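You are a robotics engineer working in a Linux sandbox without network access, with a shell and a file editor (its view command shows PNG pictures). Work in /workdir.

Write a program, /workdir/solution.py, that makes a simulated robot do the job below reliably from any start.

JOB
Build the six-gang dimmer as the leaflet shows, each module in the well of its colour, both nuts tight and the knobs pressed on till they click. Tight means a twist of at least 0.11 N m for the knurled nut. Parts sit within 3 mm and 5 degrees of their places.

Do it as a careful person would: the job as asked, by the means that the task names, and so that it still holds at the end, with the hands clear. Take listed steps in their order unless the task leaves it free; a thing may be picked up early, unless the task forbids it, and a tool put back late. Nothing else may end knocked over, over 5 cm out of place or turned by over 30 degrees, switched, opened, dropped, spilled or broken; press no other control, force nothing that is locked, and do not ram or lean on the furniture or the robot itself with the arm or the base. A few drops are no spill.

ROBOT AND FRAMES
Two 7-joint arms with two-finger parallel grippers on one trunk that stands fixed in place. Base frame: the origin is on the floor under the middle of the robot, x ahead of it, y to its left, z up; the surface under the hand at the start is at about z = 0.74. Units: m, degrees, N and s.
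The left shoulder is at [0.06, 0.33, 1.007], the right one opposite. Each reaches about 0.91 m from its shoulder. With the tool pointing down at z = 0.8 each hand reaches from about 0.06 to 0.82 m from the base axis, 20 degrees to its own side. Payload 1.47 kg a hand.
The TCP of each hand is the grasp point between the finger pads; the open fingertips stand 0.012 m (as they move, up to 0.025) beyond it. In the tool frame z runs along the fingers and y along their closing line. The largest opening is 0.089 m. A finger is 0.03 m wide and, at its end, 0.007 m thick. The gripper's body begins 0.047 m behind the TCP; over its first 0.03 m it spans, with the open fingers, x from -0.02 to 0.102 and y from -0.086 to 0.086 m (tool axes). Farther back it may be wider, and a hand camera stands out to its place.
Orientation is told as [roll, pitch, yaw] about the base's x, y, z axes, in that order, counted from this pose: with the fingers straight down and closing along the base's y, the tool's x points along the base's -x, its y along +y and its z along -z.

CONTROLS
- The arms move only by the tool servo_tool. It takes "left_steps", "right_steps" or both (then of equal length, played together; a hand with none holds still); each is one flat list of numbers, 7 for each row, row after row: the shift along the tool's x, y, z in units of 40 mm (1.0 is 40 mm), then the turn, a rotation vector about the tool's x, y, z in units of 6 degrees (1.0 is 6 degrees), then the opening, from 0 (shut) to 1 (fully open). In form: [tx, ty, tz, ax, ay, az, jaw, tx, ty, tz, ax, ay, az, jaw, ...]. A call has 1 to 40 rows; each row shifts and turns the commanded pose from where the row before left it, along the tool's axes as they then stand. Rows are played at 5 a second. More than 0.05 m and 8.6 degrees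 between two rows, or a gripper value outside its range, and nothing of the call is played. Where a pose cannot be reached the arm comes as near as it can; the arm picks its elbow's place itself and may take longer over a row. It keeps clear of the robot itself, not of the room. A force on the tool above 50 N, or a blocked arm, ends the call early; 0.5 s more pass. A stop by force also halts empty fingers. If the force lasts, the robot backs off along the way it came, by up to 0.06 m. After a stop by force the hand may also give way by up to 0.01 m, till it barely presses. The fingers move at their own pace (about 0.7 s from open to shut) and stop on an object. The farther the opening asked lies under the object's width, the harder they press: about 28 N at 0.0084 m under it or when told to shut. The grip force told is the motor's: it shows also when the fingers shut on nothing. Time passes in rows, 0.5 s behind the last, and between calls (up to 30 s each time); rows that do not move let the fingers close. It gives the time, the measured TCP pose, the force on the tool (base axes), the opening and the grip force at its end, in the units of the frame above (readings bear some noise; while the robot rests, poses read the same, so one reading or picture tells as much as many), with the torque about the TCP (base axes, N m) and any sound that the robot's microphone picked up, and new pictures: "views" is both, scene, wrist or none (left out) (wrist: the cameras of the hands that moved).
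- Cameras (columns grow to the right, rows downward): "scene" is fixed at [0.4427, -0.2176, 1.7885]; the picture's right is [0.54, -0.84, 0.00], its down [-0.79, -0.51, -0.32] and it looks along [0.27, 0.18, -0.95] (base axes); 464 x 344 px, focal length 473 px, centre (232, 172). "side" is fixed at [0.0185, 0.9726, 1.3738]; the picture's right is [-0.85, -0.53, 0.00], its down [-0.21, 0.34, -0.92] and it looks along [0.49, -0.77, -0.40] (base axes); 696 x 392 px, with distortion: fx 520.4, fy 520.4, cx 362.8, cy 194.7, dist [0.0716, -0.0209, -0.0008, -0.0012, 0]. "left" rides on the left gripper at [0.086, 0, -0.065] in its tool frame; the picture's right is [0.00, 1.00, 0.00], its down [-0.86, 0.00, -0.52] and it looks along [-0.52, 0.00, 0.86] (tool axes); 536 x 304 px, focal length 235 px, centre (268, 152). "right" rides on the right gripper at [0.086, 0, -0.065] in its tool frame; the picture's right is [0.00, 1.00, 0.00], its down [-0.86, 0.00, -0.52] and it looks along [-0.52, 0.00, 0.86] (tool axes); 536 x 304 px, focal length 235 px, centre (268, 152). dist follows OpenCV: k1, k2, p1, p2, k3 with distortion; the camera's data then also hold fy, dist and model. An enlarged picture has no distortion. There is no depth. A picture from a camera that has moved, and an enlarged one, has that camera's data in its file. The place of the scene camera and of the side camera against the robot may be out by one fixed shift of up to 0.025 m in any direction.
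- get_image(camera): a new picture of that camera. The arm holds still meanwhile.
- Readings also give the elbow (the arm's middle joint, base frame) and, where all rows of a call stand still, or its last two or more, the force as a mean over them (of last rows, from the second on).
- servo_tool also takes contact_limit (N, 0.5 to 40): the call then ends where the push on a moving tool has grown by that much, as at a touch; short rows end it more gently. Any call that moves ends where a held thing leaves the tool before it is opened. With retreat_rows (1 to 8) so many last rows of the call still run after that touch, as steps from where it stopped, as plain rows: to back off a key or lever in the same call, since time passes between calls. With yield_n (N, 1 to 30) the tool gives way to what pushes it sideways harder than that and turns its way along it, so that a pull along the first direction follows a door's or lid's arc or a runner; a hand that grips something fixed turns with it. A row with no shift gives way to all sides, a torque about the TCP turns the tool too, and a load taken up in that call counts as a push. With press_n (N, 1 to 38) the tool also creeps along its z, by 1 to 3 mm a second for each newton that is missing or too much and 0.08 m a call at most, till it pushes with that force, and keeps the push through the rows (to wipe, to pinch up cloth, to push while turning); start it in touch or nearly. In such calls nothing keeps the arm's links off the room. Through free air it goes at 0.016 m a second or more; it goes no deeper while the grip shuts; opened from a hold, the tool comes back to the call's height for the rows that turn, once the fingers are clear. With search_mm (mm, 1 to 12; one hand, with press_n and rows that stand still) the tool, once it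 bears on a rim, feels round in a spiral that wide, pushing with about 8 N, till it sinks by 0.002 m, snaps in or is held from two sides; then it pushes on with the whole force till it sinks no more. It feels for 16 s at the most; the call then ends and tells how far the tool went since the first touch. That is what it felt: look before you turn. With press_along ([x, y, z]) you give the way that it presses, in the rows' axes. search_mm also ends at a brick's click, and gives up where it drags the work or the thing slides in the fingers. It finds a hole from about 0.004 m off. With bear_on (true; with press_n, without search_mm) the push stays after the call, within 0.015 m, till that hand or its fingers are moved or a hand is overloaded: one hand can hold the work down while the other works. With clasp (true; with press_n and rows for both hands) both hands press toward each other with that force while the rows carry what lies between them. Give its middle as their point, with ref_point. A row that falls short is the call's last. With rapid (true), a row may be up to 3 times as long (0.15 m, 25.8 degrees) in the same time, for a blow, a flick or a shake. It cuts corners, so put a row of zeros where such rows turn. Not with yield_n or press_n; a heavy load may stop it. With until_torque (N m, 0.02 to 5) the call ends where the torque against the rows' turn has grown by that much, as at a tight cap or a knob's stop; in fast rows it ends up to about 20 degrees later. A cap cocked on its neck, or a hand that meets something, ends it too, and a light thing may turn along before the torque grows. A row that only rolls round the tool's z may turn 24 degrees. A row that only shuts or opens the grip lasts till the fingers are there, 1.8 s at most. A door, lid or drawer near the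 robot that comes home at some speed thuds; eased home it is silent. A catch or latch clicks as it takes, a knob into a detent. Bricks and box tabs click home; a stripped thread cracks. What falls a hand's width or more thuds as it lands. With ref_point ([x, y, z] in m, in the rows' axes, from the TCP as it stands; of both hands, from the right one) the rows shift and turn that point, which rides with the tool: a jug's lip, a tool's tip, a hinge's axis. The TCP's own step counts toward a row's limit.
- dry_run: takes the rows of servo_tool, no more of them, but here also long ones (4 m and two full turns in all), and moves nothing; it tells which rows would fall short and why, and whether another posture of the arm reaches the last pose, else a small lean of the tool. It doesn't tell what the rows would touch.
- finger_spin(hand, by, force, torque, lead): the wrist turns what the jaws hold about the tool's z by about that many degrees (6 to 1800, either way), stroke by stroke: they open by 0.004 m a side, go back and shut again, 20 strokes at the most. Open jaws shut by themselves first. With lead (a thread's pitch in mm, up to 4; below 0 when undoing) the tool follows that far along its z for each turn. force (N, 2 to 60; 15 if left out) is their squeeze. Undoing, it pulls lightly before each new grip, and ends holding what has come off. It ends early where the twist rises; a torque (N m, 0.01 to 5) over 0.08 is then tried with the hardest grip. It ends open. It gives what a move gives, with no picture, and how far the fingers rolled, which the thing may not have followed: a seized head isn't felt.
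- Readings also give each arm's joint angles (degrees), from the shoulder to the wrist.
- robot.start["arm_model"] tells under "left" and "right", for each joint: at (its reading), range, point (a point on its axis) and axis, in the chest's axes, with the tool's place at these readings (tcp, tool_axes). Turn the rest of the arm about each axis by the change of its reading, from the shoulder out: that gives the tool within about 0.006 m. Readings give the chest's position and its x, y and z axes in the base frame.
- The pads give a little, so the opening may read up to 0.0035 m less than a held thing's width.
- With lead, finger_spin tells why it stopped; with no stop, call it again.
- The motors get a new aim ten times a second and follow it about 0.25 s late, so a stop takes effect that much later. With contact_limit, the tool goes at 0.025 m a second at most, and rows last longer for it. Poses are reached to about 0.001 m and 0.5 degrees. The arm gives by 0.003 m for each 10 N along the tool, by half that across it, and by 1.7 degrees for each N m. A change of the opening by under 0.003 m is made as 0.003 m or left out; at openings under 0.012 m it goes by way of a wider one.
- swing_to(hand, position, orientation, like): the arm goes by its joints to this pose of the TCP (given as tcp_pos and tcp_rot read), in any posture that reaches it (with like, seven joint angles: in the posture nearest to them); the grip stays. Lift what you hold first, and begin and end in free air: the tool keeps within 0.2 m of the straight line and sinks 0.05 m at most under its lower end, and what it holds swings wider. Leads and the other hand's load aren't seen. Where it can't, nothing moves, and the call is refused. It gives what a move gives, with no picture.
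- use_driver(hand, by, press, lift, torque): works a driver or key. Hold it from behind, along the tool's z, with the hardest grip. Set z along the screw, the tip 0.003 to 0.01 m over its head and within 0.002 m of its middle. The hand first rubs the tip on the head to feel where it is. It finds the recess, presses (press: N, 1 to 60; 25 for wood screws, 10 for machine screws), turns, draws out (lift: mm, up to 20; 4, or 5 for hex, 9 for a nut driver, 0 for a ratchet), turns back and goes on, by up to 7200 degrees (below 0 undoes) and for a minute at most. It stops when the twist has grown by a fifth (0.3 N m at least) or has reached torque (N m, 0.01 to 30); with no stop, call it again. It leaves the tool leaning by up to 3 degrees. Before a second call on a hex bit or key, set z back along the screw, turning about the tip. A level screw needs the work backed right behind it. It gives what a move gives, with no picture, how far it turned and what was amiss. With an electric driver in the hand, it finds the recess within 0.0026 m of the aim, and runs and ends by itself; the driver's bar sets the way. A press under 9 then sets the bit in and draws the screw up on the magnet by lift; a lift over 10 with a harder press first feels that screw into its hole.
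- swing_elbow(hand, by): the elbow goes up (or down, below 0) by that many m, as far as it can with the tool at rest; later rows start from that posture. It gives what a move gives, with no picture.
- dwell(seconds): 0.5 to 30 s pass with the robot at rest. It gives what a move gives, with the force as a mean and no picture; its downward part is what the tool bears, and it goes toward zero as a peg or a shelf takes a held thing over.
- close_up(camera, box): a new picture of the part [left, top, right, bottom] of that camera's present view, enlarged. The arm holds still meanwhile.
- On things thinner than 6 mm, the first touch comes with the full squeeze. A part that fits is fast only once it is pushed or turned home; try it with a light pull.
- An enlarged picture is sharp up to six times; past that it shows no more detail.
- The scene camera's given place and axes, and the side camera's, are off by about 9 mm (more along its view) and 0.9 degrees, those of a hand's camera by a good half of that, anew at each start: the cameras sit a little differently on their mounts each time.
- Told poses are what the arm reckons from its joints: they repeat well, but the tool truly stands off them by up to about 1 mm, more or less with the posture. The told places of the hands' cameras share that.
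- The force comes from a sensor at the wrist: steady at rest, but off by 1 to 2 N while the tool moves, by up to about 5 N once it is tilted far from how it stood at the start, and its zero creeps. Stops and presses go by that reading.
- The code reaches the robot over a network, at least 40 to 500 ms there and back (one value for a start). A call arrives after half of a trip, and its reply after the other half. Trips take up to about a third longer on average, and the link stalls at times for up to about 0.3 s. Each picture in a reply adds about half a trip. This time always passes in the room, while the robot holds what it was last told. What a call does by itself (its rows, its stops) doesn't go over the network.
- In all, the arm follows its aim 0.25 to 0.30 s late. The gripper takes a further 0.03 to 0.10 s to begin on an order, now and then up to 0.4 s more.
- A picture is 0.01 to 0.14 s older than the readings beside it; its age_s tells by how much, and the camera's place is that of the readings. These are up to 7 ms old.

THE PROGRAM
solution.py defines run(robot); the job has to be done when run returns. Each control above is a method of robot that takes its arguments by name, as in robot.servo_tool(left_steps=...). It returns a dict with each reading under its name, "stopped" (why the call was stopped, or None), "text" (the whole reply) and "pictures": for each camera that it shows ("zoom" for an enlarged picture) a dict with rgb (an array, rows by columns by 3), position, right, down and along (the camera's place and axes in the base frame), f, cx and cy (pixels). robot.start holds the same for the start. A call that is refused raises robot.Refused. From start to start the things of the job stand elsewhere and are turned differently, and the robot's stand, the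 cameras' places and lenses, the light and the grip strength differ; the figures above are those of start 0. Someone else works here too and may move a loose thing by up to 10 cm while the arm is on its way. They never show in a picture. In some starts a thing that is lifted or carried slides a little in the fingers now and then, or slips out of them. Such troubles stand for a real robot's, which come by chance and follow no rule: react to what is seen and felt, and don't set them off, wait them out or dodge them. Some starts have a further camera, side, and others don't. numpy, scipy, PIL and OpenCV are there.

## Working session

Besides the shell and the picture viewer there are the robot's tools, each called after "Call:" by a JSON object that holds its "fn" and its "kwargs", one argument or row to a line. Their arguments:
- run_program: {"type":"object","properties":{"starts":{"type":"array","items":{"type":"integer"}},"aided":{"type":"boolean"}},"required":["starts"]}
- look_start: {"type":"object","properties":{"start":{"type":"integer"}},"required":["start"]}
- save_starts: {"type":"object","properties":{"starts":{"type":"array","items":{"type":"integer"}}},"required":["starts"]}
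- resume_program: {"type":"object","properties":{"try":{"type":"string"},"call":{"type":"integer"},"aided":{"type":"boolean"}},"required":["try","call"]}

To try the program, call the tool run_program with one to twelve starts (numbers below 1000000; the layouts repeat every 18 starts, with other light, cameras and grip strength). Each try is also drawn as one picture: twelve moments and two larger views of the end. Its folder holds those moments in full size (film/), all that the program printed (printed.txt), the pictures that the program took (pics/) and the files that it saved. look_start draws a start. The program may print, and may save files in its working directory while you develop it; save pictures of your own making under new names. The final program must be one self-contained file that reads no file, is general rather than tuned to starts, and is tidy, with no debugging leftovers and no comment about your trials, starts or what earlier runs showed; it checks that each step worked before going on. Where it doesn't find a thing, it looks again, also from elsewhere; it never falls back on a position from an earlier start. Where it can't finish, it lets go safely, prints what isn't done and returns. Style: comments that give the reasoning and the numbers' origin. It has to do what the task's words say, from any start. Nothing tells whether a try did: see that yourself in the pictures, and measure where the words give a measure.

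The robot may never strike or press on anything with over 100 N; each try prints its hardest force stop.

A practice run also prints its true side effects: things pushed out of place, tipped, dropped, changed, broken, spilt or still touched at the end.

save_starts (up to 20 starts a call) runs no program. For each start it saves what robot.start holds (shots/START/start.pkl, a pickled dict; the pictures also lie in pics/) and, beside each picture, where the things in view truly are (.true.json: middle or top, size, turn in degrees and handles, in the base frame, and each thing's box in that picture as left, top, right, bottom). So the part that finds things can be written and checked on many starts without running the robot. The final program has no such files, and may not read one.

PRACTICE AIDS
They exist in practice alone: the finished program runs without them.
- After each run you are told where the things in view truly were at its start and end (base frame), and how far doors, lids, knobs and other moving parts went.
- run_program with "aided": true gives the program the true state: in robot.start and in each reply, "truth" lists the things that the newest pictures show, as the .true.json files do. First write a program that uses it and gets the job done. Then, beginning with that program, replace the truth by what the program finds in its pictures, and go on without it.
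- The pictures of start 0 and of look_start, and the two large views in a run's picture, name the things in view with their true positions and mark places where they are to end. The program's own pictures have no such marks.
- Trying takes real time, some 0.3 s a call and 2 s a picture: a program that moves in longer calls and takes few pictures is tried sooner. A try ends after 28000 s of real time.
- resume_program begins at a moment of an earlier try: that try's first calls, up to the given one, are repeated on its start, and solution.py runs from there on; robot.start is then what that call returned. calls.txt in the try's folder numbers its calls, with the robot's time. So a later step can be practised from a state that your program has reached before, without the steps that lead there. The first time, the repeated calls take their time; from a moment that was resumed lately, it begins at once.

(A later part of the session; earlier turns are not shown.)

View /tmp/m0.png

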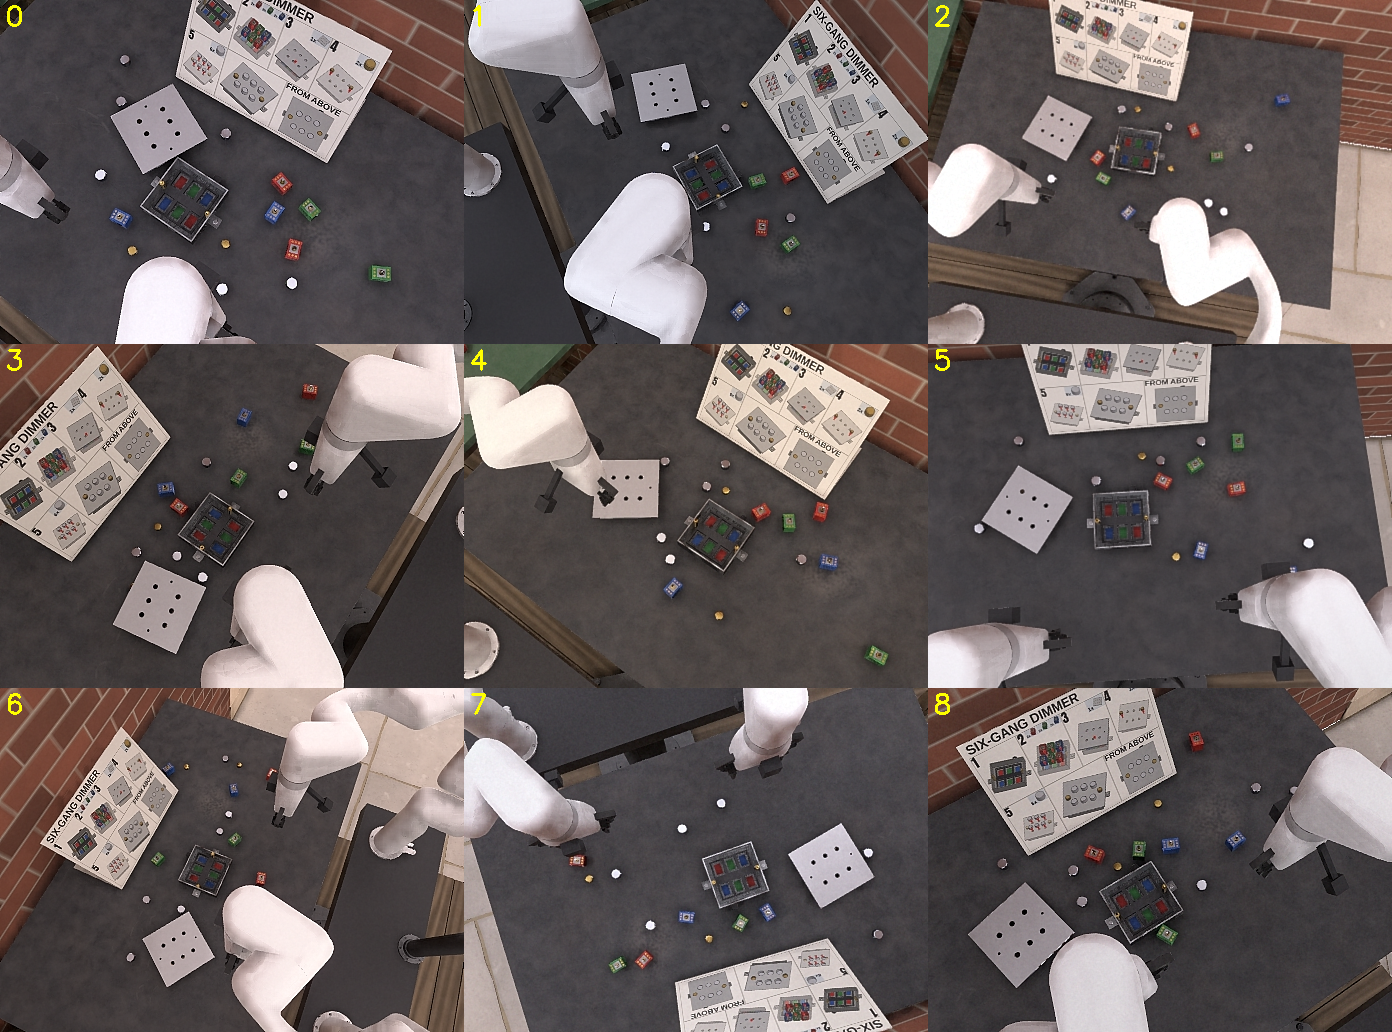

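View /tmp/m1.png

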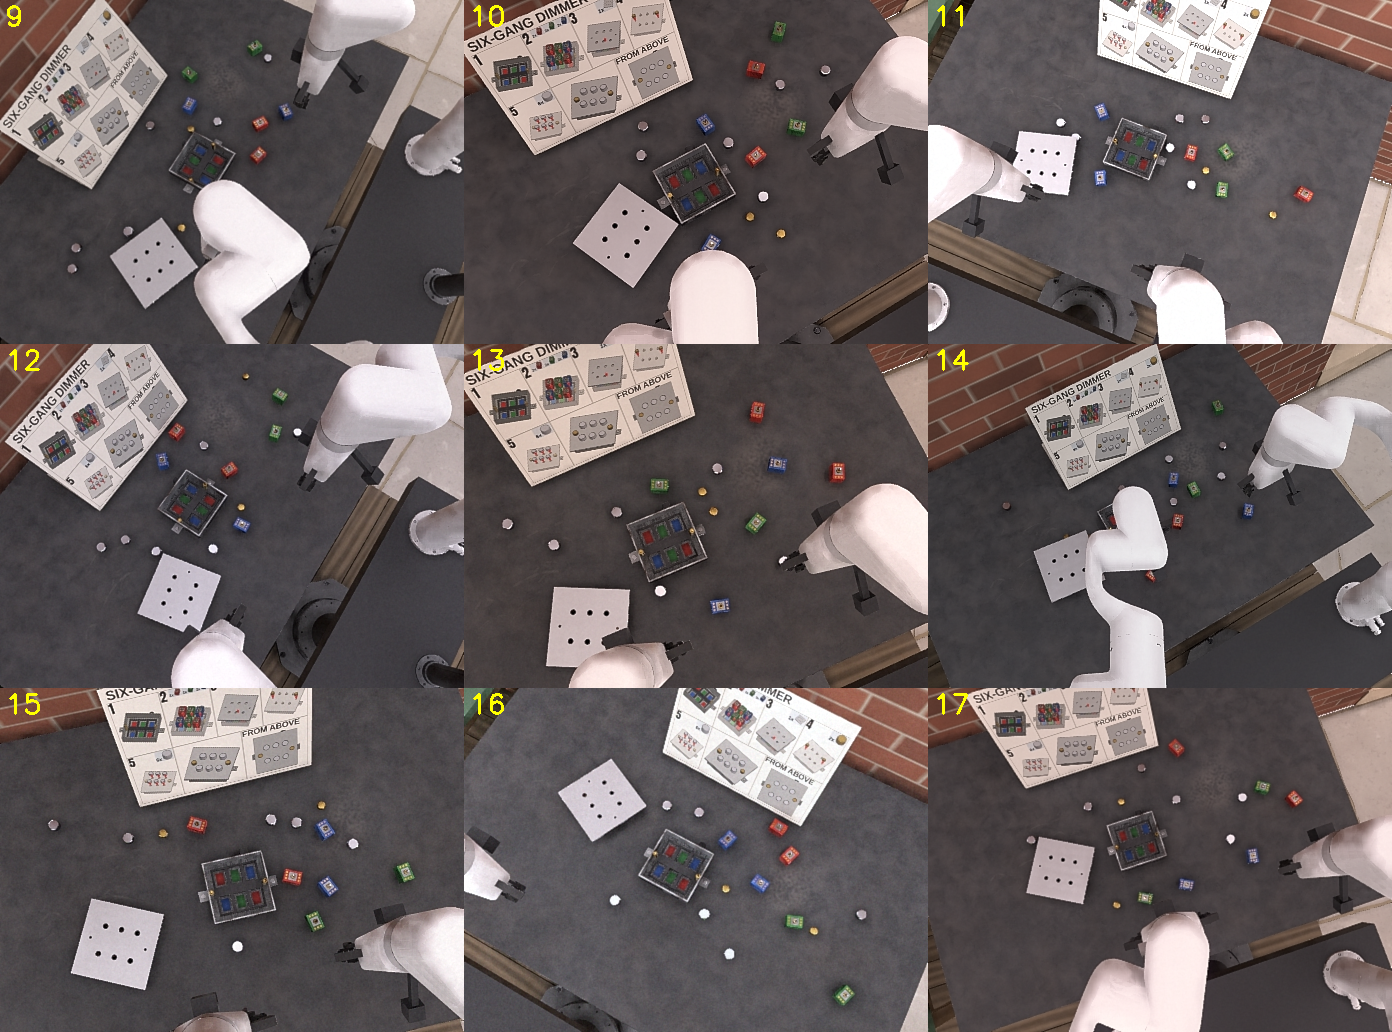

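```bash
cd /workdir; python3 -c "
import json
t=json.load(open(f'shots/0/pics/000_scene.true.json'))
print(type(t), t.keys() if isinstance(t,dict) else '')
print({k:v for k,v in t.items() if k!='things'})
for s in range(18):
    al={}
    for c in ['scene','left','right','side']:
        t=json.load(open(f'shots/{s}/pics/000_{c}.true.json'))
        for x in t['things']: al[(x['name'],tuple(x['centre']))]=x
    print('==',s,len(al))
    for n in sorted(set(k[0] for k in al)):
        xs=[x for k,x in al.items() if k[0]==n]
        print('  ',n,set(tuple(x['size']) for x in xs),[ (x['centre'][0],x['centre'][1],int(x['yaw'])) for x in xs], xs[0]['foot_top_z'])
"
```

```text
<class 'dict'> dict_keys(['time_s', 'things'])
{'time_s': 0.0}
== 0 16
   dimmer knob {(0.024, 0.024, 0.016)} [(0.591, -0.269, -36), (0.793, 0.038, -28), (0.5, -0.156, 20), (0.721, 0.291, -48), (0.815, 0.353, 112), (0.551, 0.213, 53)] [0.74, 0.756]
   dimmer module {(0.027, 0.038, 0.045)} [(0.696, -0.157, -91), (0.746, -0.217, 164), (0.762, -0.135, -15), (0.652, -0.234, 109), (0.711, -0.409, -151), (0.499, 0.111, 8)] [0.74, 0.785]
   faceplate {(0.163, 0.163, 0.006)} [(0.71, 0.166, -115)] [0.772, 0.778]
   knurled nut {(0.018, 0.018, 0.014)} [(0.582, -0.107, -75), (0.457, 0.05, 106)] [0.74, 0.753]
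   plate rest {(0.114, 0.1, 0.036)} [(0.71, 0.166, -115)] [0.74, 0.776]
== 1 16
   dimmer knob {(0.024, 0.024, 0.016)} [(0.543, -0.094, 176), (0.451, -0.228, -4), (0.752, -0.178, -98), (0.73, 0.13, 92), (0.553, 0.159, -101), (0.717, 0.228, 75)] [0.74, 0.756]
   dimmer module {(0.027, 0.038, 0.045)} [(0.518, -0.312, 103), (0.725, -0.051, 79), (0.669, -0.164, 145), (0.812, -0.079, -91), (0.711, -0.235, 97), (0.478, 0.079, -177)] [0.74, 0.785]
   faceplate {(0.163, 0.163, 0.006)} [(0.621, 0.306, -105)] [0.772, 0.778]
   knurled nut {(0.018, 0.018, 0.014)} [(0.819, 0.173, 39), (0.621, -0.367, -163)] [0.74, 0.753]
   plate rest {(0.114, 0.1, 0.036)} [(0.621, 0.306, -105)] [0.74, 0.776]
== 2 16
   dimmer knob {(0.024, 0.024, 0.016)} [(0.733, -0.434, -132), (0.532, -0.329, -11), (0.513, -0.379, -46), (0.76, -0.167, 0), (0.796, -0.004, -149), (0.529, 0.172, 12)] [0.74, 0.756]
   dimmer module {(0.027, 0.038, 0.045)} [(0.463, -0.088, -123), (0.684, -0.334, -167), (0.758, -0.25, -60), (0.618, 0.038, 62), (0.554, 0.007, -20), (0.912, -0.525, -158)] [0.74, 0.785]
   faceplate {(0.163, 0.163, 0.006)} [(0.692, 0.184, -108)] [0.772, 0.778]
   knurled nut {(0.018, 0.018, 0.014)} [(0.624, -0.196, 76), (0.805, -0.055, 78)] [0.74, 0.753]
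   plate rest {(0.114, 0.1, 0.036)} [(0.692, 0.184, -108)] [0.74, 0.776]
== 3 15
   dimmer knob {(0.024, 0.024, 0.016)} [(0.524, -0.108, 153), (0.544, -0.192, 53), (0.743, -0.07, 128), (0.743, 0.231, 162), (0.568, 0.188, 103), (0.652, 0.181, -31)] [0.74, 0.756]
   dimmer module {(0.027, 0.038, 0.045)} [(0.783, 0.056, 133), (0.643, -0.078, -179), (0.628, -0.413, -65), (0.723, 0.076, -93), (0.542, -0.26, -70), (0.734, -0.238, -170)] [0.74, 0.785]
   faceplate {(0.163, 0.163, 0.006)} [(0.608, 0.301, -79)] [0.772, 0.778]
   knurled nut {(0.018, 0.018, 0.014)} [(0.741, 0.148, 45)] [0.74, 0.753]
   plate rest {(0.114, 0.1, 0.036)} [(0.608, 0.301, -79)] [0.74, 0.776]
== 4 16
   dimmer knob {(0.024, 0.024, 0.016)} [(0.795, 0.116, 47), (0.682, -0.185, 160), (0.712, 0.119, -59), (0.53, 0.131, -83), (0.497, 0.079, 4), (0.709, 0.253, 121)] [0.74, 0.756]
   dimmer module {(0.027, 0.038, 0.045)} [(0.711, -0.242, -157), (0.58, -0.437, -175), (0.729, -0.037, -116), (0.817, -0.161, 109), (0.745, -0.11, 126), (0.443, 0.03, 84)] [0.74, 0.785]
   faceplate {(0.163, 0.163, 0.006)} [(0.581, 0.278, -55)] [0.772, 0.778]
   knurled nut {(0.018, 0.018, 0.014)} [(0.732, 0.072, -14), (0.454, -0.096, 12)] [0.74, 0.753]
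   plate rest {(0.114, 0.1, 0.036)} [(0.581, 0.278, -55)] [0.74, 0.776]
== 5 15
   dimmer knob {(0.024, 0.024, 0.016)} [(0.525, -0.44, 121), (0.807, -0.194, -95), (0.762, -0.085, -157), (0.611, 0.381, 131), (0.838, 0.282, 53), (0.718, 0.083, 68)] [0.74, 0.756]
   dimmer module {(0.027, 0.038, 0.045)} [(0.449, -0.384, 88), (0.742, -0.173, -149), (0.673, -0.274, 6), (0.704, -0.088, 149), (0.796, -0.288, 89), (0.522, -0.17, -110)] [0.74, 0.785]
   faceplate {(0.163, 0.163, 0.006)} [(0.649, 0.252, -124)] [0.772, 0.778]
   knurled nut {(0.018, 0.018, 0.014)} [(0.778, -0.038, -98), (0.512, -0.109, 34)] [0.74, 0.753]
== 6 16
   dimmer knob {(0.024, 0.024, 0.016)} [(0.625, -0.136, 21), (0.623, -0.211, -120), (0.729, -0.431, 175), (0.751, 0.186, -13), (0.711, 0.367, 42), (0.632, 0.17, -12)] [0.74, 0.756]
   dimmer module {(0.027, 0.038, 0.045)} [(0.91, -0.296, 158), (0.778, 0.046, 163), (0.535, -0.427, -5), (0.426, -0.026, 11), (0.562, -0.125, -22), (0.644, -0.31, 33)] [0.74, 0.785]
   faceplate {(0.163, 0.163, 0.006)} [(0.582, 0.284, -126)] [0.772, 0.778]
   knurled nut {(0.018, 0.018, 0.014)} [(0.855, -0.338, -20), (0.669, -0.426, -145)] [0.74, 0.753]
   plate rest {(0.114, 0.1, 0.036)} [(0.582, 0.284, -126)] [0.74, 0.776]
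== 7 16
   dimmer knob {(0.024, 0.024, 0.016)} [(0.501, -0.179, 129), (0.445, 0.028, -81), (0.661, -0.136, 13), (0.882, 0.422, -68), (0.415, 0.151, 136), (0.673, 0.476, 174)] [0.74, 0.756]
   dimmer module {(0.027, 0.038, 0.045)} [(0.671, -0.038, 154), (0.729, -0.248, -168), (0.738, -0.178, -152), (0.434, -0.262, 156), (0.734, 0.09, 41), (0.731, 0.167, -78)] [0.74, 0.785]
   faceplate {(0.163, 0.163, 0.006)} [(0.671, 0.363, -79)] [0.772, 0.778]
   knurled nut {(0.018, 0.018, 0.014)} [(0.489, -0.252, -125), (0.747, -0.001, -17)] [0.74, 0.753]
   plate rest {(0.114, 0.1, 0.036)} [(0.671, 0.363, -79)] [0.74, 0.776]
== 8 16
   dimmer knob {(0.024, 0.024, 0.016)} [(0.654, -0.35, 40), (0.573, -0.02, -161), (0.712, -0.274, -33), (0.684, 0.233, -141), (0.864, 0.348, -105), (0.761, 0.215, -33)] [0.74, 0.756]
   dimmer module {(0.027, 0.038, 0.045)} [(0.621, -0.146, 5), (0.721, 0.06, 56), (0.902, -0.22, 74), (0.767, 0.154, 127), (0.517, 0.109, 117), (0.692, -0.01, 155)] [0.74, 0.785]
   faceplate {(0.163, 0.163, 0.006)} [(0.684, 0.379, -76)] [0.772, 0.778]
   knurled nut {(0.018, 0.018, 0.014)} [(0.716, 0.122, -153), (0.805, -0.045, -72)] [0.74, 0.753]
   plate rest {(0.114, 0.1, 0.036)} [(0.684, 0.379, -76)] [0.74, 0.776]
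== 9 16
   dimmer knob {(0.024, 0.024, 0.016)} [(0.81, -0.008, -163), (0.617, -0.389, 71), (0.643, -0.117, 111), (0.687, 0.287, 45), (0.758, 0.441, -75), (0.782, 0.392, 44)] [0.74, 0.756]
   dimmer module {(0.027, 0.038, 0.045)} [(0.48, -0.245, -128), (0.798, -0.212, 77), (0.527, -0.171, -30), (0.484, -0.08, 165), (0.669, -0.398, -24), (0.741, -0.12, -176)] [0.74, 0.785]
   faceplate {(0.163, 0.163, 0.006)} [(0.576, 0.319, -112)] [0.772, 0.778]
   knurled nut {(0.018, 0.018, 0.014)} [(0.701, -0.059, 6), (0.566, 0.206, 17)] [0.74, 0.753]
   plate rest {(0.114, 0.1, 0.036)} [(0.576, 0.319, -112)] [0.74, 0.776]
== 10 16
   dimmer knob {(0.024, 0.024, 0.016)} [(0.51, -0.103, 148), (0.73, -0.287, -6), (0.71, -0.405, 84), (0.661, -0.1, -91), (0.796, 0.056, -89), (0.732, 0.093, 65)] [0.74, 0.756]
   dimmer module {(0.027, 0.038, 0.045)} [(0.725, -0.074, 95), (0.856, -0.36, -133), (0.793, -0.253, 136), (0.598, -0.136, -169), (0.614, -0.258, -41), (0.471, 0.054, -151)] [0.74, 0.785]
   faceplate {(0.163, 0.163, 0.006)} [(0.579, 0.204, -64)] [0.772, 0.778]
   knurled nut {(0.018, 0.018, 0.014)} [(0.485, -0.054, -70), (0.42, -0.095, -20)] [0.74, 0.753]
   plate rest {(0.114, 0.1, 0.036)} [(0.579, 0.204, -64)] [0.74, 0.776]
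== 11 16
   dimmer knob {(0.024, 0.024, 0.016)} [(0.818, -0.183, 44), (0.625, -0.212, 49), (0.794, -0.113, -114), (0.702, -0.118, -32), (0.656, 0.202, -90), (0.631, 0.145, -153)] [0.74, 0.756]
   dimmer module {(0.027, 0.038, 0.045)} [(0.549, 0.029, -61), (0.641, -0.296, 103), (0.708, -0.179, 97), (0.713, -0.511, -12), (0.746, -0.27, -32), (0.728, 0.103, 134)] [0.74, 0.785]
   faceplate {(0.163, 0.163, 0.006)} [(0.529, 0.19, -75)] [0.772, 0.778]
   knurled nut {(0.018, 0.018, 0.014)} [(0.678, -0.235, -136), (0.629, -0.451, 101)] [0.74, 0.753]
   plate rest {(0.114, 0.1, 0.036)} [(0.529, 0.19, -75)] [0.74, 0.776]
== 12 16
   dimmer knob {(0.024, 0.024, 0.016)} [(0.543, 0.044, 104), (0.735, -0.193, -87), (0.528, -0.381, -6), (0.668, 0.134, -104), (0.798, 0.206, -58), (0.756, 0.154, -139)] [0.74, 0.756]
   dimmer module {(0.027, 0.038, 0.045)} [(0.513, -0.053, 95), (0.581, -0.339, 16), (0.63, -0.168, 159), (0.823, -0.183, 178), (0.633, -0.451, 88), (0.804, -0.086, -134)] [0.74, 0.785]
   faceplate {(0.163, 0.163, 0.006)} [(0.546, 0.191, -78)] [0.772, 0.778]
   knurled nut {(0.018, 0.018, 0.014)} [(0.76, -0.457, -147), (0.544, -0.097, -147)] [0.74, 0.753]
   plate rest {(0.114, 0.1, 0.036)} [(0.546, 0.191, -78)] [0.74, 0.776]
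== 13 16
   dimmer knob {(0.024, 0.024, 0.016)} [(0.719, 0.2, -59), (0.469, -0.105, -14), (0.727, -0.054, 22), (0.516, 0.174, -14), (0.703, 0.357, -53), (0.789, 0.438, -8)] [0.74, 0.756]
   dimmer module {(0.027, 0.038, 0.045)} [(0.68, -0.184, 147), (0.573, -0.082, -152), (0.819, -0.196, -123), (0.61, -0.305, -116), (0.738, 0.087, -25), (0.435, 0.065, 165)] [0.74, 0.785]
   faceplate {(0.163, 0.163, 0.006)} [(0.502, 0.341, -115)] [0.772, 0.778]
   knurled nut {(0.018, 0.018, 0.014)} [(0.69, 0.0, -40), (0.638, -0.006, 82)] [0.74, 0.753]
   plate rest {(0.114, 0.1, 0.036)} [(0.502, 0.341, -115)] [0.74, 0.776]
== 14 15
   dimmer knob {(0.024, 0.024, 0.016)} [(0.687, -0.271, 153), (0.597, -0.208, -42), (0.733, -0.095, 117), (0.597, -0.033, -126), (0.717, 0.086, 159), (0.846, 0.422, -64)] [0.74, 0.756]
   dimmer module {(0.027, 0.038, 0.045)} [(0.454, -0.212, 48), (0.599, -0.105, -94), (0.533, -0.009, -130), (0.43, 0.136, 23), (0.816, -0.332, -102), (0.66, -0.069, 54)] [0.74, 0.785]
   faceplate {(0.163, 0.163, 0.006)} [(0.569, 0.337, -97)] [0.772, 0.778]
   knurled nut {(0.018, 0.018, 0.014)} [(0.626, 0.248, -96)] [0.74, 0.753]
   plate rest {(0.114, 0.1, 0.036)} [(0.569, 0.337, -97)] [0.74, 0.776]
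== 15 16
   dimmer knob {(0.024, 0.024, 0.016)} [(0.729, -0.146, -26), (0.749, -0.09, 7), (0.651, -0.26, -127), (0.483, 0.051, 51), (0.779, 0.242, 58), (0.848, 0.404, 110)] [0.74, 0.756]
   dimmer module {(0.027, 0.038, 0.045)} [(0.697, -0.203, -73), (0.559, -0.353, 97), (0.772, 0.08, -29), (0.606, -0.104, 155), (0.498, -0.127, -80), (0.567, -0.176, 113)] [0.74, 0.785]
   faceplate {(0.163, 0.163, 0.006)} [(0.547, 0.302, -115)] [0.772, 0.778]
   knurled nut {(0.018, 0.018, 0.014)} [(0.773, 0.162, 88), (0.758, -0.214, 99)] [0.74, 0.753]
   plate rest {(0.114, 0.1, 0.036)} [(0.547, 0.302, -115)] [0.74, 0.776]
== 16 15
   dimmer knob {(0.024, 0.024, 0.016)} [(0.765, -0.059, 130), (0.483, -0.296, -89), (0.723, -0.538, -59), (0.538, -0.197, -162), (0.742, 0.023, -73), (0.462, 0.012, 91)] [0.74, 0.756]
   dimmer module {(0.027, 0.038, 0.045)} [(0.732, -0.16, -107), (0.527, -0.574, -110), (0.771, -0.316, -108), (0.824, -0.259, -5), (0.625, -0.398, -159), (0.67, -0.283, 171)] [0.74, 0.785]
   faceplate {(0.163, 0.163, 0.006)} [(0.668, 0.171, -115)] [0.772, 0.778]
   knurled nut {(0.018, 0.018, 0.014)} [(0.62, -0.214, 97), (0.631, -0.452, 109)] [0.74, 0.753]
== 17 15
   dimmer knob {(0.024, 0.024, 0.016)} [(0.637, -0.218, 2), (0.693, -0.03, -117), (0.53, -0.144, 8), (0.818, 0.039, 159), (0.756, 0.226, -133), (0.712, 0.415, -160)] [0.74, 0.756]
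   dimmer module {(0.027, 0.038, 0.045)} [(0.463, -0.185, 79), (0.647, -0.282, 146), (0.842, -0.079, 116), (0.583, -0.359, 112), (0.446, 0.149, -29), (0.444, 0.024, -29)] [0.74, 0.785]
   faceplate {(0.163, 0.163, 0.006)} [(0.596, 0.353, -119)] [0.772, 0.778]
   knurled nut {(0.018, 0.018, 0.014)} [(0.452, 0.234, 119), (0.739, 0.129, -172)] [0.74, 0.753]
```

```bash
cd /workdir; cat > solution.py <<'EOF'
import numpy as np, cv2, pickle
def run(robot):
    out={}
    def z(name,cam,box):
        r=robot.close_up(camera=cam,box=box)
        p=r['pictures']['zoom']
        print(name,p['rgb'].shape,p['f'],p['cx'],p['cy'],r['time_s'])
        cv2.imwrite(name+'.png',p['rgb'][...,::-1])
        return r
    r=z('leaf_scene','scene',[170,0,400,170])
    print(r['text']); print(r.keys())
    z('leaf_side','side',[160,95,340,265])
    z('box_scene','scene',[130,150,235,250])
    z('mod_scene','scene',[255,165,330,230])
    z('plate_scene','scene',[105,80,215,180])
    z('box_right','right',[310,130,400,210])
    z('box_side','side',[320,185,420,290])
    z('plate_side','side',[230,215,350,290])
    z('mod_left','left',[180,80,270,145])
    print(robot.start.get('truth'))
    print([a for a in dir(robot) if not a.startswith('_')])
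EOF
```

```text
(no output)
```

Call:
{"fn": "run_program", "kwargs": {
  "starts": [0],
  "aided": true
}}

```text
start 0: the program crashed; ended at 0 s after 1 calls; force stops 0; side effects: none; picture: runs/002_start0/film.png
truly, at the start (base frame, m): dimmer module middle [0.696, -0.157, 0.762], turned -91.0 degrees; dimmer module middle [0.746, -0.217, 0.762], turned 164.0 degrees; dimmer module middle [0.762, -0.135, 0.762], turned -15.0 degrees; dimmer module middle [0.652, -0.234, 0.762], turned 109.0 degrees; dimmer module middle [0.711, -0.409, 0.762], turned -151.0 degrees; dimmer module middle [0.499, 0.111, 0.762], turned 8.0 degrees; faceplate middle [0.71, 0.166, 0.775], turned -115.0 degrees; knurled nut middle [0.582, -0.107, 0.747], turned -75.0 degrees; knurled nut middle [0.457, 0.05, 0.747], turned 106.0 degrees; dimmer knob middle [0.591, -0.269, 0.748], turned -36.0 degrees; dimmer knob middle [0.793, 0.038, 0.748], turned -28.0 degrees; dimmer knob middle [0.5, -0.156, 0.748], turned 20.0 degrees; dimmer knob middle [0.721, 0.291, 0.748], turned -48.0 degrees; dimmer knob middle [0.815, 0.353, 0.748], turned 112.0 degrees; dimmer knob middle [0.551, 0.213, 0.748], turned 53.0 degrees; plate rest middle [0.71, 0.166, 0.758], turned -115.0 degrees
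truly, at the end (base frame, m): dimmer module middle [0.696, -0.157, 0.762], turned -91.0 degrees; dimmer module middle [0.746, -0.217, 0.762], turned 164.0 degrees; dimmer module middle [0.762, -0.135, 0.762], turned -15.0 degrees; dimmer module middle [0.652, -0.234, 0.762], turned 109.0 degrees; dimmer module middle [0.711, -0.409, 0.762], turned -151.0 degrees; dimmer module middle [0.499, 0.111, 0.762], turned 8.0 degrees; faceplate middle [0.71, 0.166, 0.775], turned -115.0 degrees; knurled nut middle [0.582, -0.107, 0.747], turned -75.0 degrees; knurled nut middle [0.457, 0.05, 0.747], turned 106.0 degrees; dimmer knob middle [0.591, -0.269, 0.748], turned -36.0 degrees; dimmer knob middle [0.793, 0.038, 0.748], turned -28.0 degrees; dimmer knob middle [0.5, -0.156, 0.748], turned 20.0 degrees; dimmer knob middle [0.721, 0.291, 0.748], turned -48.0 degrees; dimmer knob middle [0.815, 0.353, 0.748], turned 112.0 degrees; dimmer knob middle [0.551, 0.213, 0.748], turned 53.0 degrees; plate rest middle [0.71, 0.166, 0.758], turned -115.0 degrees
Traceback (most recent call last):
  File "solution.py", line 10, in run
    r=z('leaf_scene','scene',[170,0,400,170])
  File "solution.py", line 7, in z
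    print(name,p['rgb'].shape,p['f'],p['cx'],p['cy'],r['time_s'])
                                                     ~^^^^^^^^^^
KeyError: 'time_s'
```

```bash
cd /workdir; sed -i "s/,r\['time_s'\])/)/" solution.py; sed -i "s/print(robot.start.get('truth'))/print(r.get('truth'))/" solution.py; ls -R runs
```

```text
runs:
002_start0

runs/002_start0:
calls.txt
film
film.png
pics
printed.txt
solution.py

runs/002_start0/film:
00_0s.png
01_0s.png
02_0s.png
03_0s.png
04_0s.png
05_0s.png
06_0s.png
07_0s.png
08_0s.png
09_0s.png
10_0s.png
11_0s.png

runs/002_start0/pics:
000_left.json
000_left.png
000_right.json
000_right.png
000_scene.json
000_scene.png
000_side.json
000_side.png
001_zoom.json
001_zoom.png
```

Call:
{"fn": "run_program", "kwargs": {
  "starts": [0],
  "aided": true
}}

```text
start 0: the program ran to its end; ended at 2 s after 9 calls; force stops 0; side effects: none; picture: runs/003_start0/film.png
truly, at the start (base frame, m): dimmer module middle [0.696, -0.157, 0.762], turned -91.0 degrees; dimmer module middle [0.746, -0.217, 0.762], turned 164.0 degrees; dimmer module middle [0.762, -0.135, 0.762], turned -15.0 degrees; dimmer module middle [0.652, -0.234, 0.762], turned 109.0 degrees; dimmer module middle [0.711, -0.409, 0.762], turned -151.0 degrees; dimmer module middle [0.499, 0.111, 0.762], turned 8.0 degrees; faceplate middle [0.71, 0.166, 0.775], turned -115.0 degrees; knurled nut middle [0.582, -0.107, 0.747], turned -75.0 degrees; knurled nut middle [0.457, 0.05, 0.747], turned 106.0 degrees; dimmer knob middle [0.591, -0.269, 0.748], turned -36.0 degrees; dimmer knob middle [0.793, 0.038, 0.748], turned -28.0 degrees; dimmer knob middle [0.5, -0.156, 0.748], turned 20.0 degrees; dimmer knob middle [0.721, 0.291, 0.748], turned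 -48.0 degrees; dimmer knob middle [0.815, 0.353, 0.748], turned 112.0 degrees; dimmer knob middle [0.551, 0.213, 0.748], turned 53.0 degrees; plate rest middle [0.71, 0.166, 0.758], turned -115.0 degrees
truly, at the end (base frame, m): dimmer module middle [0.696, -0.157, 0.762], turned -91.0 degrees; dimmer module middle [0.746, -0.217, 0.762], turned 164.0 degrees; dimmer module middle [0.762, -0.135, 0.762], turned -15.0 degrees; dimmer module middle [0.652, -0.234, 0.762], turned 109.0 degrees; dimmer module middle [0.711, -0.409, 0.762], turned -151.0 degrees; dimmer module middle [0.499, 0.111, 0.762], turned 8.0 degrees; faceplate middle [0.71, 0.166, 0.775], turned -115.0 degrees; knurled nut middle [0.582, -0.107, 0.747], turned -75.0 degrees; knurled nut middle [0.457, 0.05, 0.747], turned 106.0 degrees; dimmer knob middle [0.591, -0.269, 0.748], turned -36.0 degrees; dimmer knob middle [0.793, 0.038, 0.748], turned -28.0 degrees; dimmer knob middle [0.5, -0.156, 0.748], turned 20.0 degrees; dimmer knob middle [0.721, 0.291, 0.748], turned -48.0 degrees; dimmer knob middle [0.815, 0.353, 0.748], turned 112.0 degrees; dimmer knob middle [0.551, 0.213, 0.748], turned 53.0 degrees; plate rest middle [0.71, 0.166, 0.758], turned -115.0 degrees
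79.7 316.5
box_right (304, 536, 3) 894.1 -62.6 83.6
box_side (390, 696, 3) 1934.4 321.2 35.9
plate_side (390, 696, 3) 2705.5 724.4 -105.1
mod_left (304, 536, 3) 1100.5 469.1 336.7
[{'name': 'dimmer module', 'centre': [0.696, -0.157, 0.762], 'size': [0.027, 0.038, 0.045], 'yaw': -91.0, 'tilt': 0, 'foot_top_z': [0.74, 0.785]}, {'name': 'dimmer module', 'centre': [0.746, -0.217, 0.762], 'size': [0.027, 0.038, 0.045], 'yaw': 164.0, 'tilt': 0, 'foot_top_z': [0.74, 0.785]}, {'name': 'dimmer module', 'centre': [0.762, -0.135, 0.762], 'size': [0.027, 0.038, 0.045], 'yaw': -15.0, 'tilt': 0, 'foot_top_z': [0.74, 0.785]}, {'name': 'dimmer module', 'centre': [0.652, -0.234, 0.762], 'size': [0.027, 0.038, 0.045], 'yaw': 109.0, 'tilt': 0, 'foot_top_z': [0.74, 0.785]}, {'name': 'dimmer module', 'centre': [0.711, -0.409, 0.762], 'size': [0.027, 0.038, 0.045], 'yaw': -151.0, 'tilt': 0, 'foot_top_z': [0.74, 0.785]}, {'name': 'dimmer module', 'centre': [0.499, 0.111, 0.762], 'size': [0.027, 0.038, 0.045], 'yaw': 8.0, 'tilt': 0, 'foot_top_z': [0.74, 0.785]}, {'name': 'faceplate', 'centre': [0.71, 0.166, 0.775], 'size': [0.163, 0.163, 0.006], 'yaw': -115.0, 'tilt': 0, 'foot_top_z': [0.772, 0.778]}, {'name': 'knurled nut', 'centre': [0.582, -0.107, 0.747], 'size': [0.018, 0.018, 0.014], 'yaw': -75.0, 'tilt': 0, 'foot_top_z': [0.74, 0.753]}, {'name': 'knurled nut', 'centre': [0.457, 0.05, 0.747], 'size': [0.018, 0.018, 0.014], 'yaw': 106.0, 'tilt': 0, 'foot_top_z': [0.74, 0.753]}, {'name': 'dimmer knob', 'centre': [0.591, -0.269, 0.748], 'size': [0.024, 0.024, 0.016], 'yaw': -36.0, 'tilt': 0, 'foot_top_z': [0.74, 0.756]}, {'name': 'dimmer knob', 'centre': [0.793, 0.038, 0.748], 'size': [0.024, 0.024, 0.016], 'yaw': -28.0, 'tilt': 0, 'foot_top_z': [0.74, 0.756]}, {'name': 'dimmer knob', 'centre':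 [0.5, -0.156, 0.748], 'size': [0.024, 0.024, 0.016], 'yaw': 20.0, 'tilt': 0, 'foot_top_z': [0.74, 0.756]}, {'name': 'dimmer knob', 'centre': [0.721, 0.291, 0.748], 'size': [0.024, 0.024, 0.016], 'yaw': -48.0, 'tilt': 0, 'foot_top_z': [0.74, 0.756]}, {'name': 'dimmer knob', 'centre': [0.815, 0.353, 0.748], 'size': [0.024, 0.024, 0.016], 'yaw': 112.0, 'tilt': 0, 'foot_top_z': [0.74, 0.756]}, {'name': 'dimmer knob', 'centre': [0.551, 0.213, 0.748], 'size': [0.024, 0.024, 0.016], 'yaw': 53.0, 'tilt': 0, 'foot_top_z': [0.74, 0.756]}, {'name': 'plate rest', 'centre': [0.71, 0.166, 0.758], 'size': [0.114, 0.1, 0.036], 'yaw': -115.0, 'tilt': 0, 'foot_top_z': [0.74, 0.776]}]
['Refused', 'start']
```

```bash
cd /workdir/runs/003_start0; ls . pics; cat calls.txt; head -c 1500 printed.txt; python3 -c "
import cv2,numpy as np,glob
a=cv2.imread('leaf_scene.png');b=cv2.imread('leaf_side.png')
cv2.imwrite('/tmp/a.png',cv2.resize(a,None,fx=2.8,fy=2.8,interpolation=cv2.INTER_CUBIC))
cv2.imwrite('/tmp/b.png',cv2.resize(b,None,fx=2,fy=2,interpolation=cv2.INTER_CUBIC))
ims=[cv2.imread(n+'.png') for n in ['box_scene','mod_scene','plate_scene','box_right','box_side','plate_side','mod_left']]
def pad(i):
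    o=np.zeros((392,696,3),np.uint8);o[:i.shape[0],:i.shape[1]]=i;return o
ims=[pad(i) for i in ims];ims.append(ims[0]*0)
cv2.imwrite('/tmp/c.png',np.vstack([np.hstack(ims[i*2:i*2+2]) for i in range(4)]))
"
```

```text
.:
box_right.png
box_scene.png
box_side.png
calls.txt
film
film.png
leaf_scene.png
leaf_side.png
mod_left.png
mod_scene.png
pics
plate_scene.png
plate_side.png
printed.txt
solution.py

pics:
000_left.json
000_left.png
000_right.json
000_right.png
000_scene.json
000_scene.png
000_side.json
000_side.png
001_zoom.json
001_zoom.png
002_zoom.json
002_zoom.png
003_zoom.json
003_zoom.png
004_zoom.json
004_zoom.png
005_zoom.json
005_zoom.png
006_zoom.json
006_zoom.png
007_zoom.json
007_zoom.png
008_zoom.json
008_zoom.png
009_zoom.json
009_zoom.png
1 0.1 s close_up
2 0.3 s close_up
3 0.6 s close_up
4 0.8 s close_up
5 1.0 s close_up
6 1.2 s close_up
7 1.4 s close_up
8 1.6 s close_up
9 1.8 s close_up
leaf_scene (344, 464, 3) 953.4 125.1 347.0
2.02 times; it has an f, cx and cy of its own
dict_keys(['stopped', 'text', '2.02 times; it has an f, cx and cy of its own', 'truth', 'pictures'])
leaf_side (390, 696, 3) 1195.0 604.1 228.1
box_scene (344, 464, 3) 1625.6 402.3 75.7
mod_scene (344, 464, 3) 2501.0 -88.2 37.0
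plate_scene (344, 464, 3) 1625.6 479.7 316.5
box_right (304, 536, 3) 894.1 -62.6 83.6
box_side (390, 696, 3) 1934.4 321.2 35.9
plate_side (390, 696, 3) 2705.5 724.4 -105.1
mod_left (304, 536, 3) 1100.5 469.1 336.7
[{'name': 'dimmer module', 'centre': [0.696, -0.157, 0.762], 'size': [0.027, 0.038, 0.045], 'yaw': -91.0, 'tilt': 0, 'foot_top_z': [0.74, 0.785]}, {'name': 'dimmer module', 'centre': [0.746, -0.217, 0.762], 'size': [0.027, 0.038, 0.045], 'yaw': 164.0, 'tilt': 0, 'foot_top_z': [0.74, 0.785]}, {'name': 'dimmer module', 'centre': [0.762, -0.135, 0.762], 'size': [0.027, 0.038, 0.045], 'yaw': -15.0, 'tilt': 0, 'foot_top_z': [0.74, 0.785]}, {'name': 'dimmer module', 'centre': [0.652, -0.234, 0.762], 'size': [0.027, 0.038, 0.045], 'yaw': 109.0, 'tilt': 0, 'foot_top_z': [0.74, 0.785]}, {'name': 'dimmer module', 'centre': [0.711, -0.409, 0.762], 'size': [0.027, 0.038, 0.045], 'yaw': -151.0, 'tilt': 0, 'foot_top_z': [0.74, 0.785]}, {'name': 'dimmer module', 'centre': [0.499, 0.111, 0.762], 'size': [0.027, 0.038, 0.045], 'yaw': 8.0, 'tilt': 0, 'foot_top_z': [0.74, 0.785]}, {'name': 'faceplate', 'centre': [0.71, 0.166, 0.775], 'size': [0.163, 0.163, 0.006], 'yaw': -1
```

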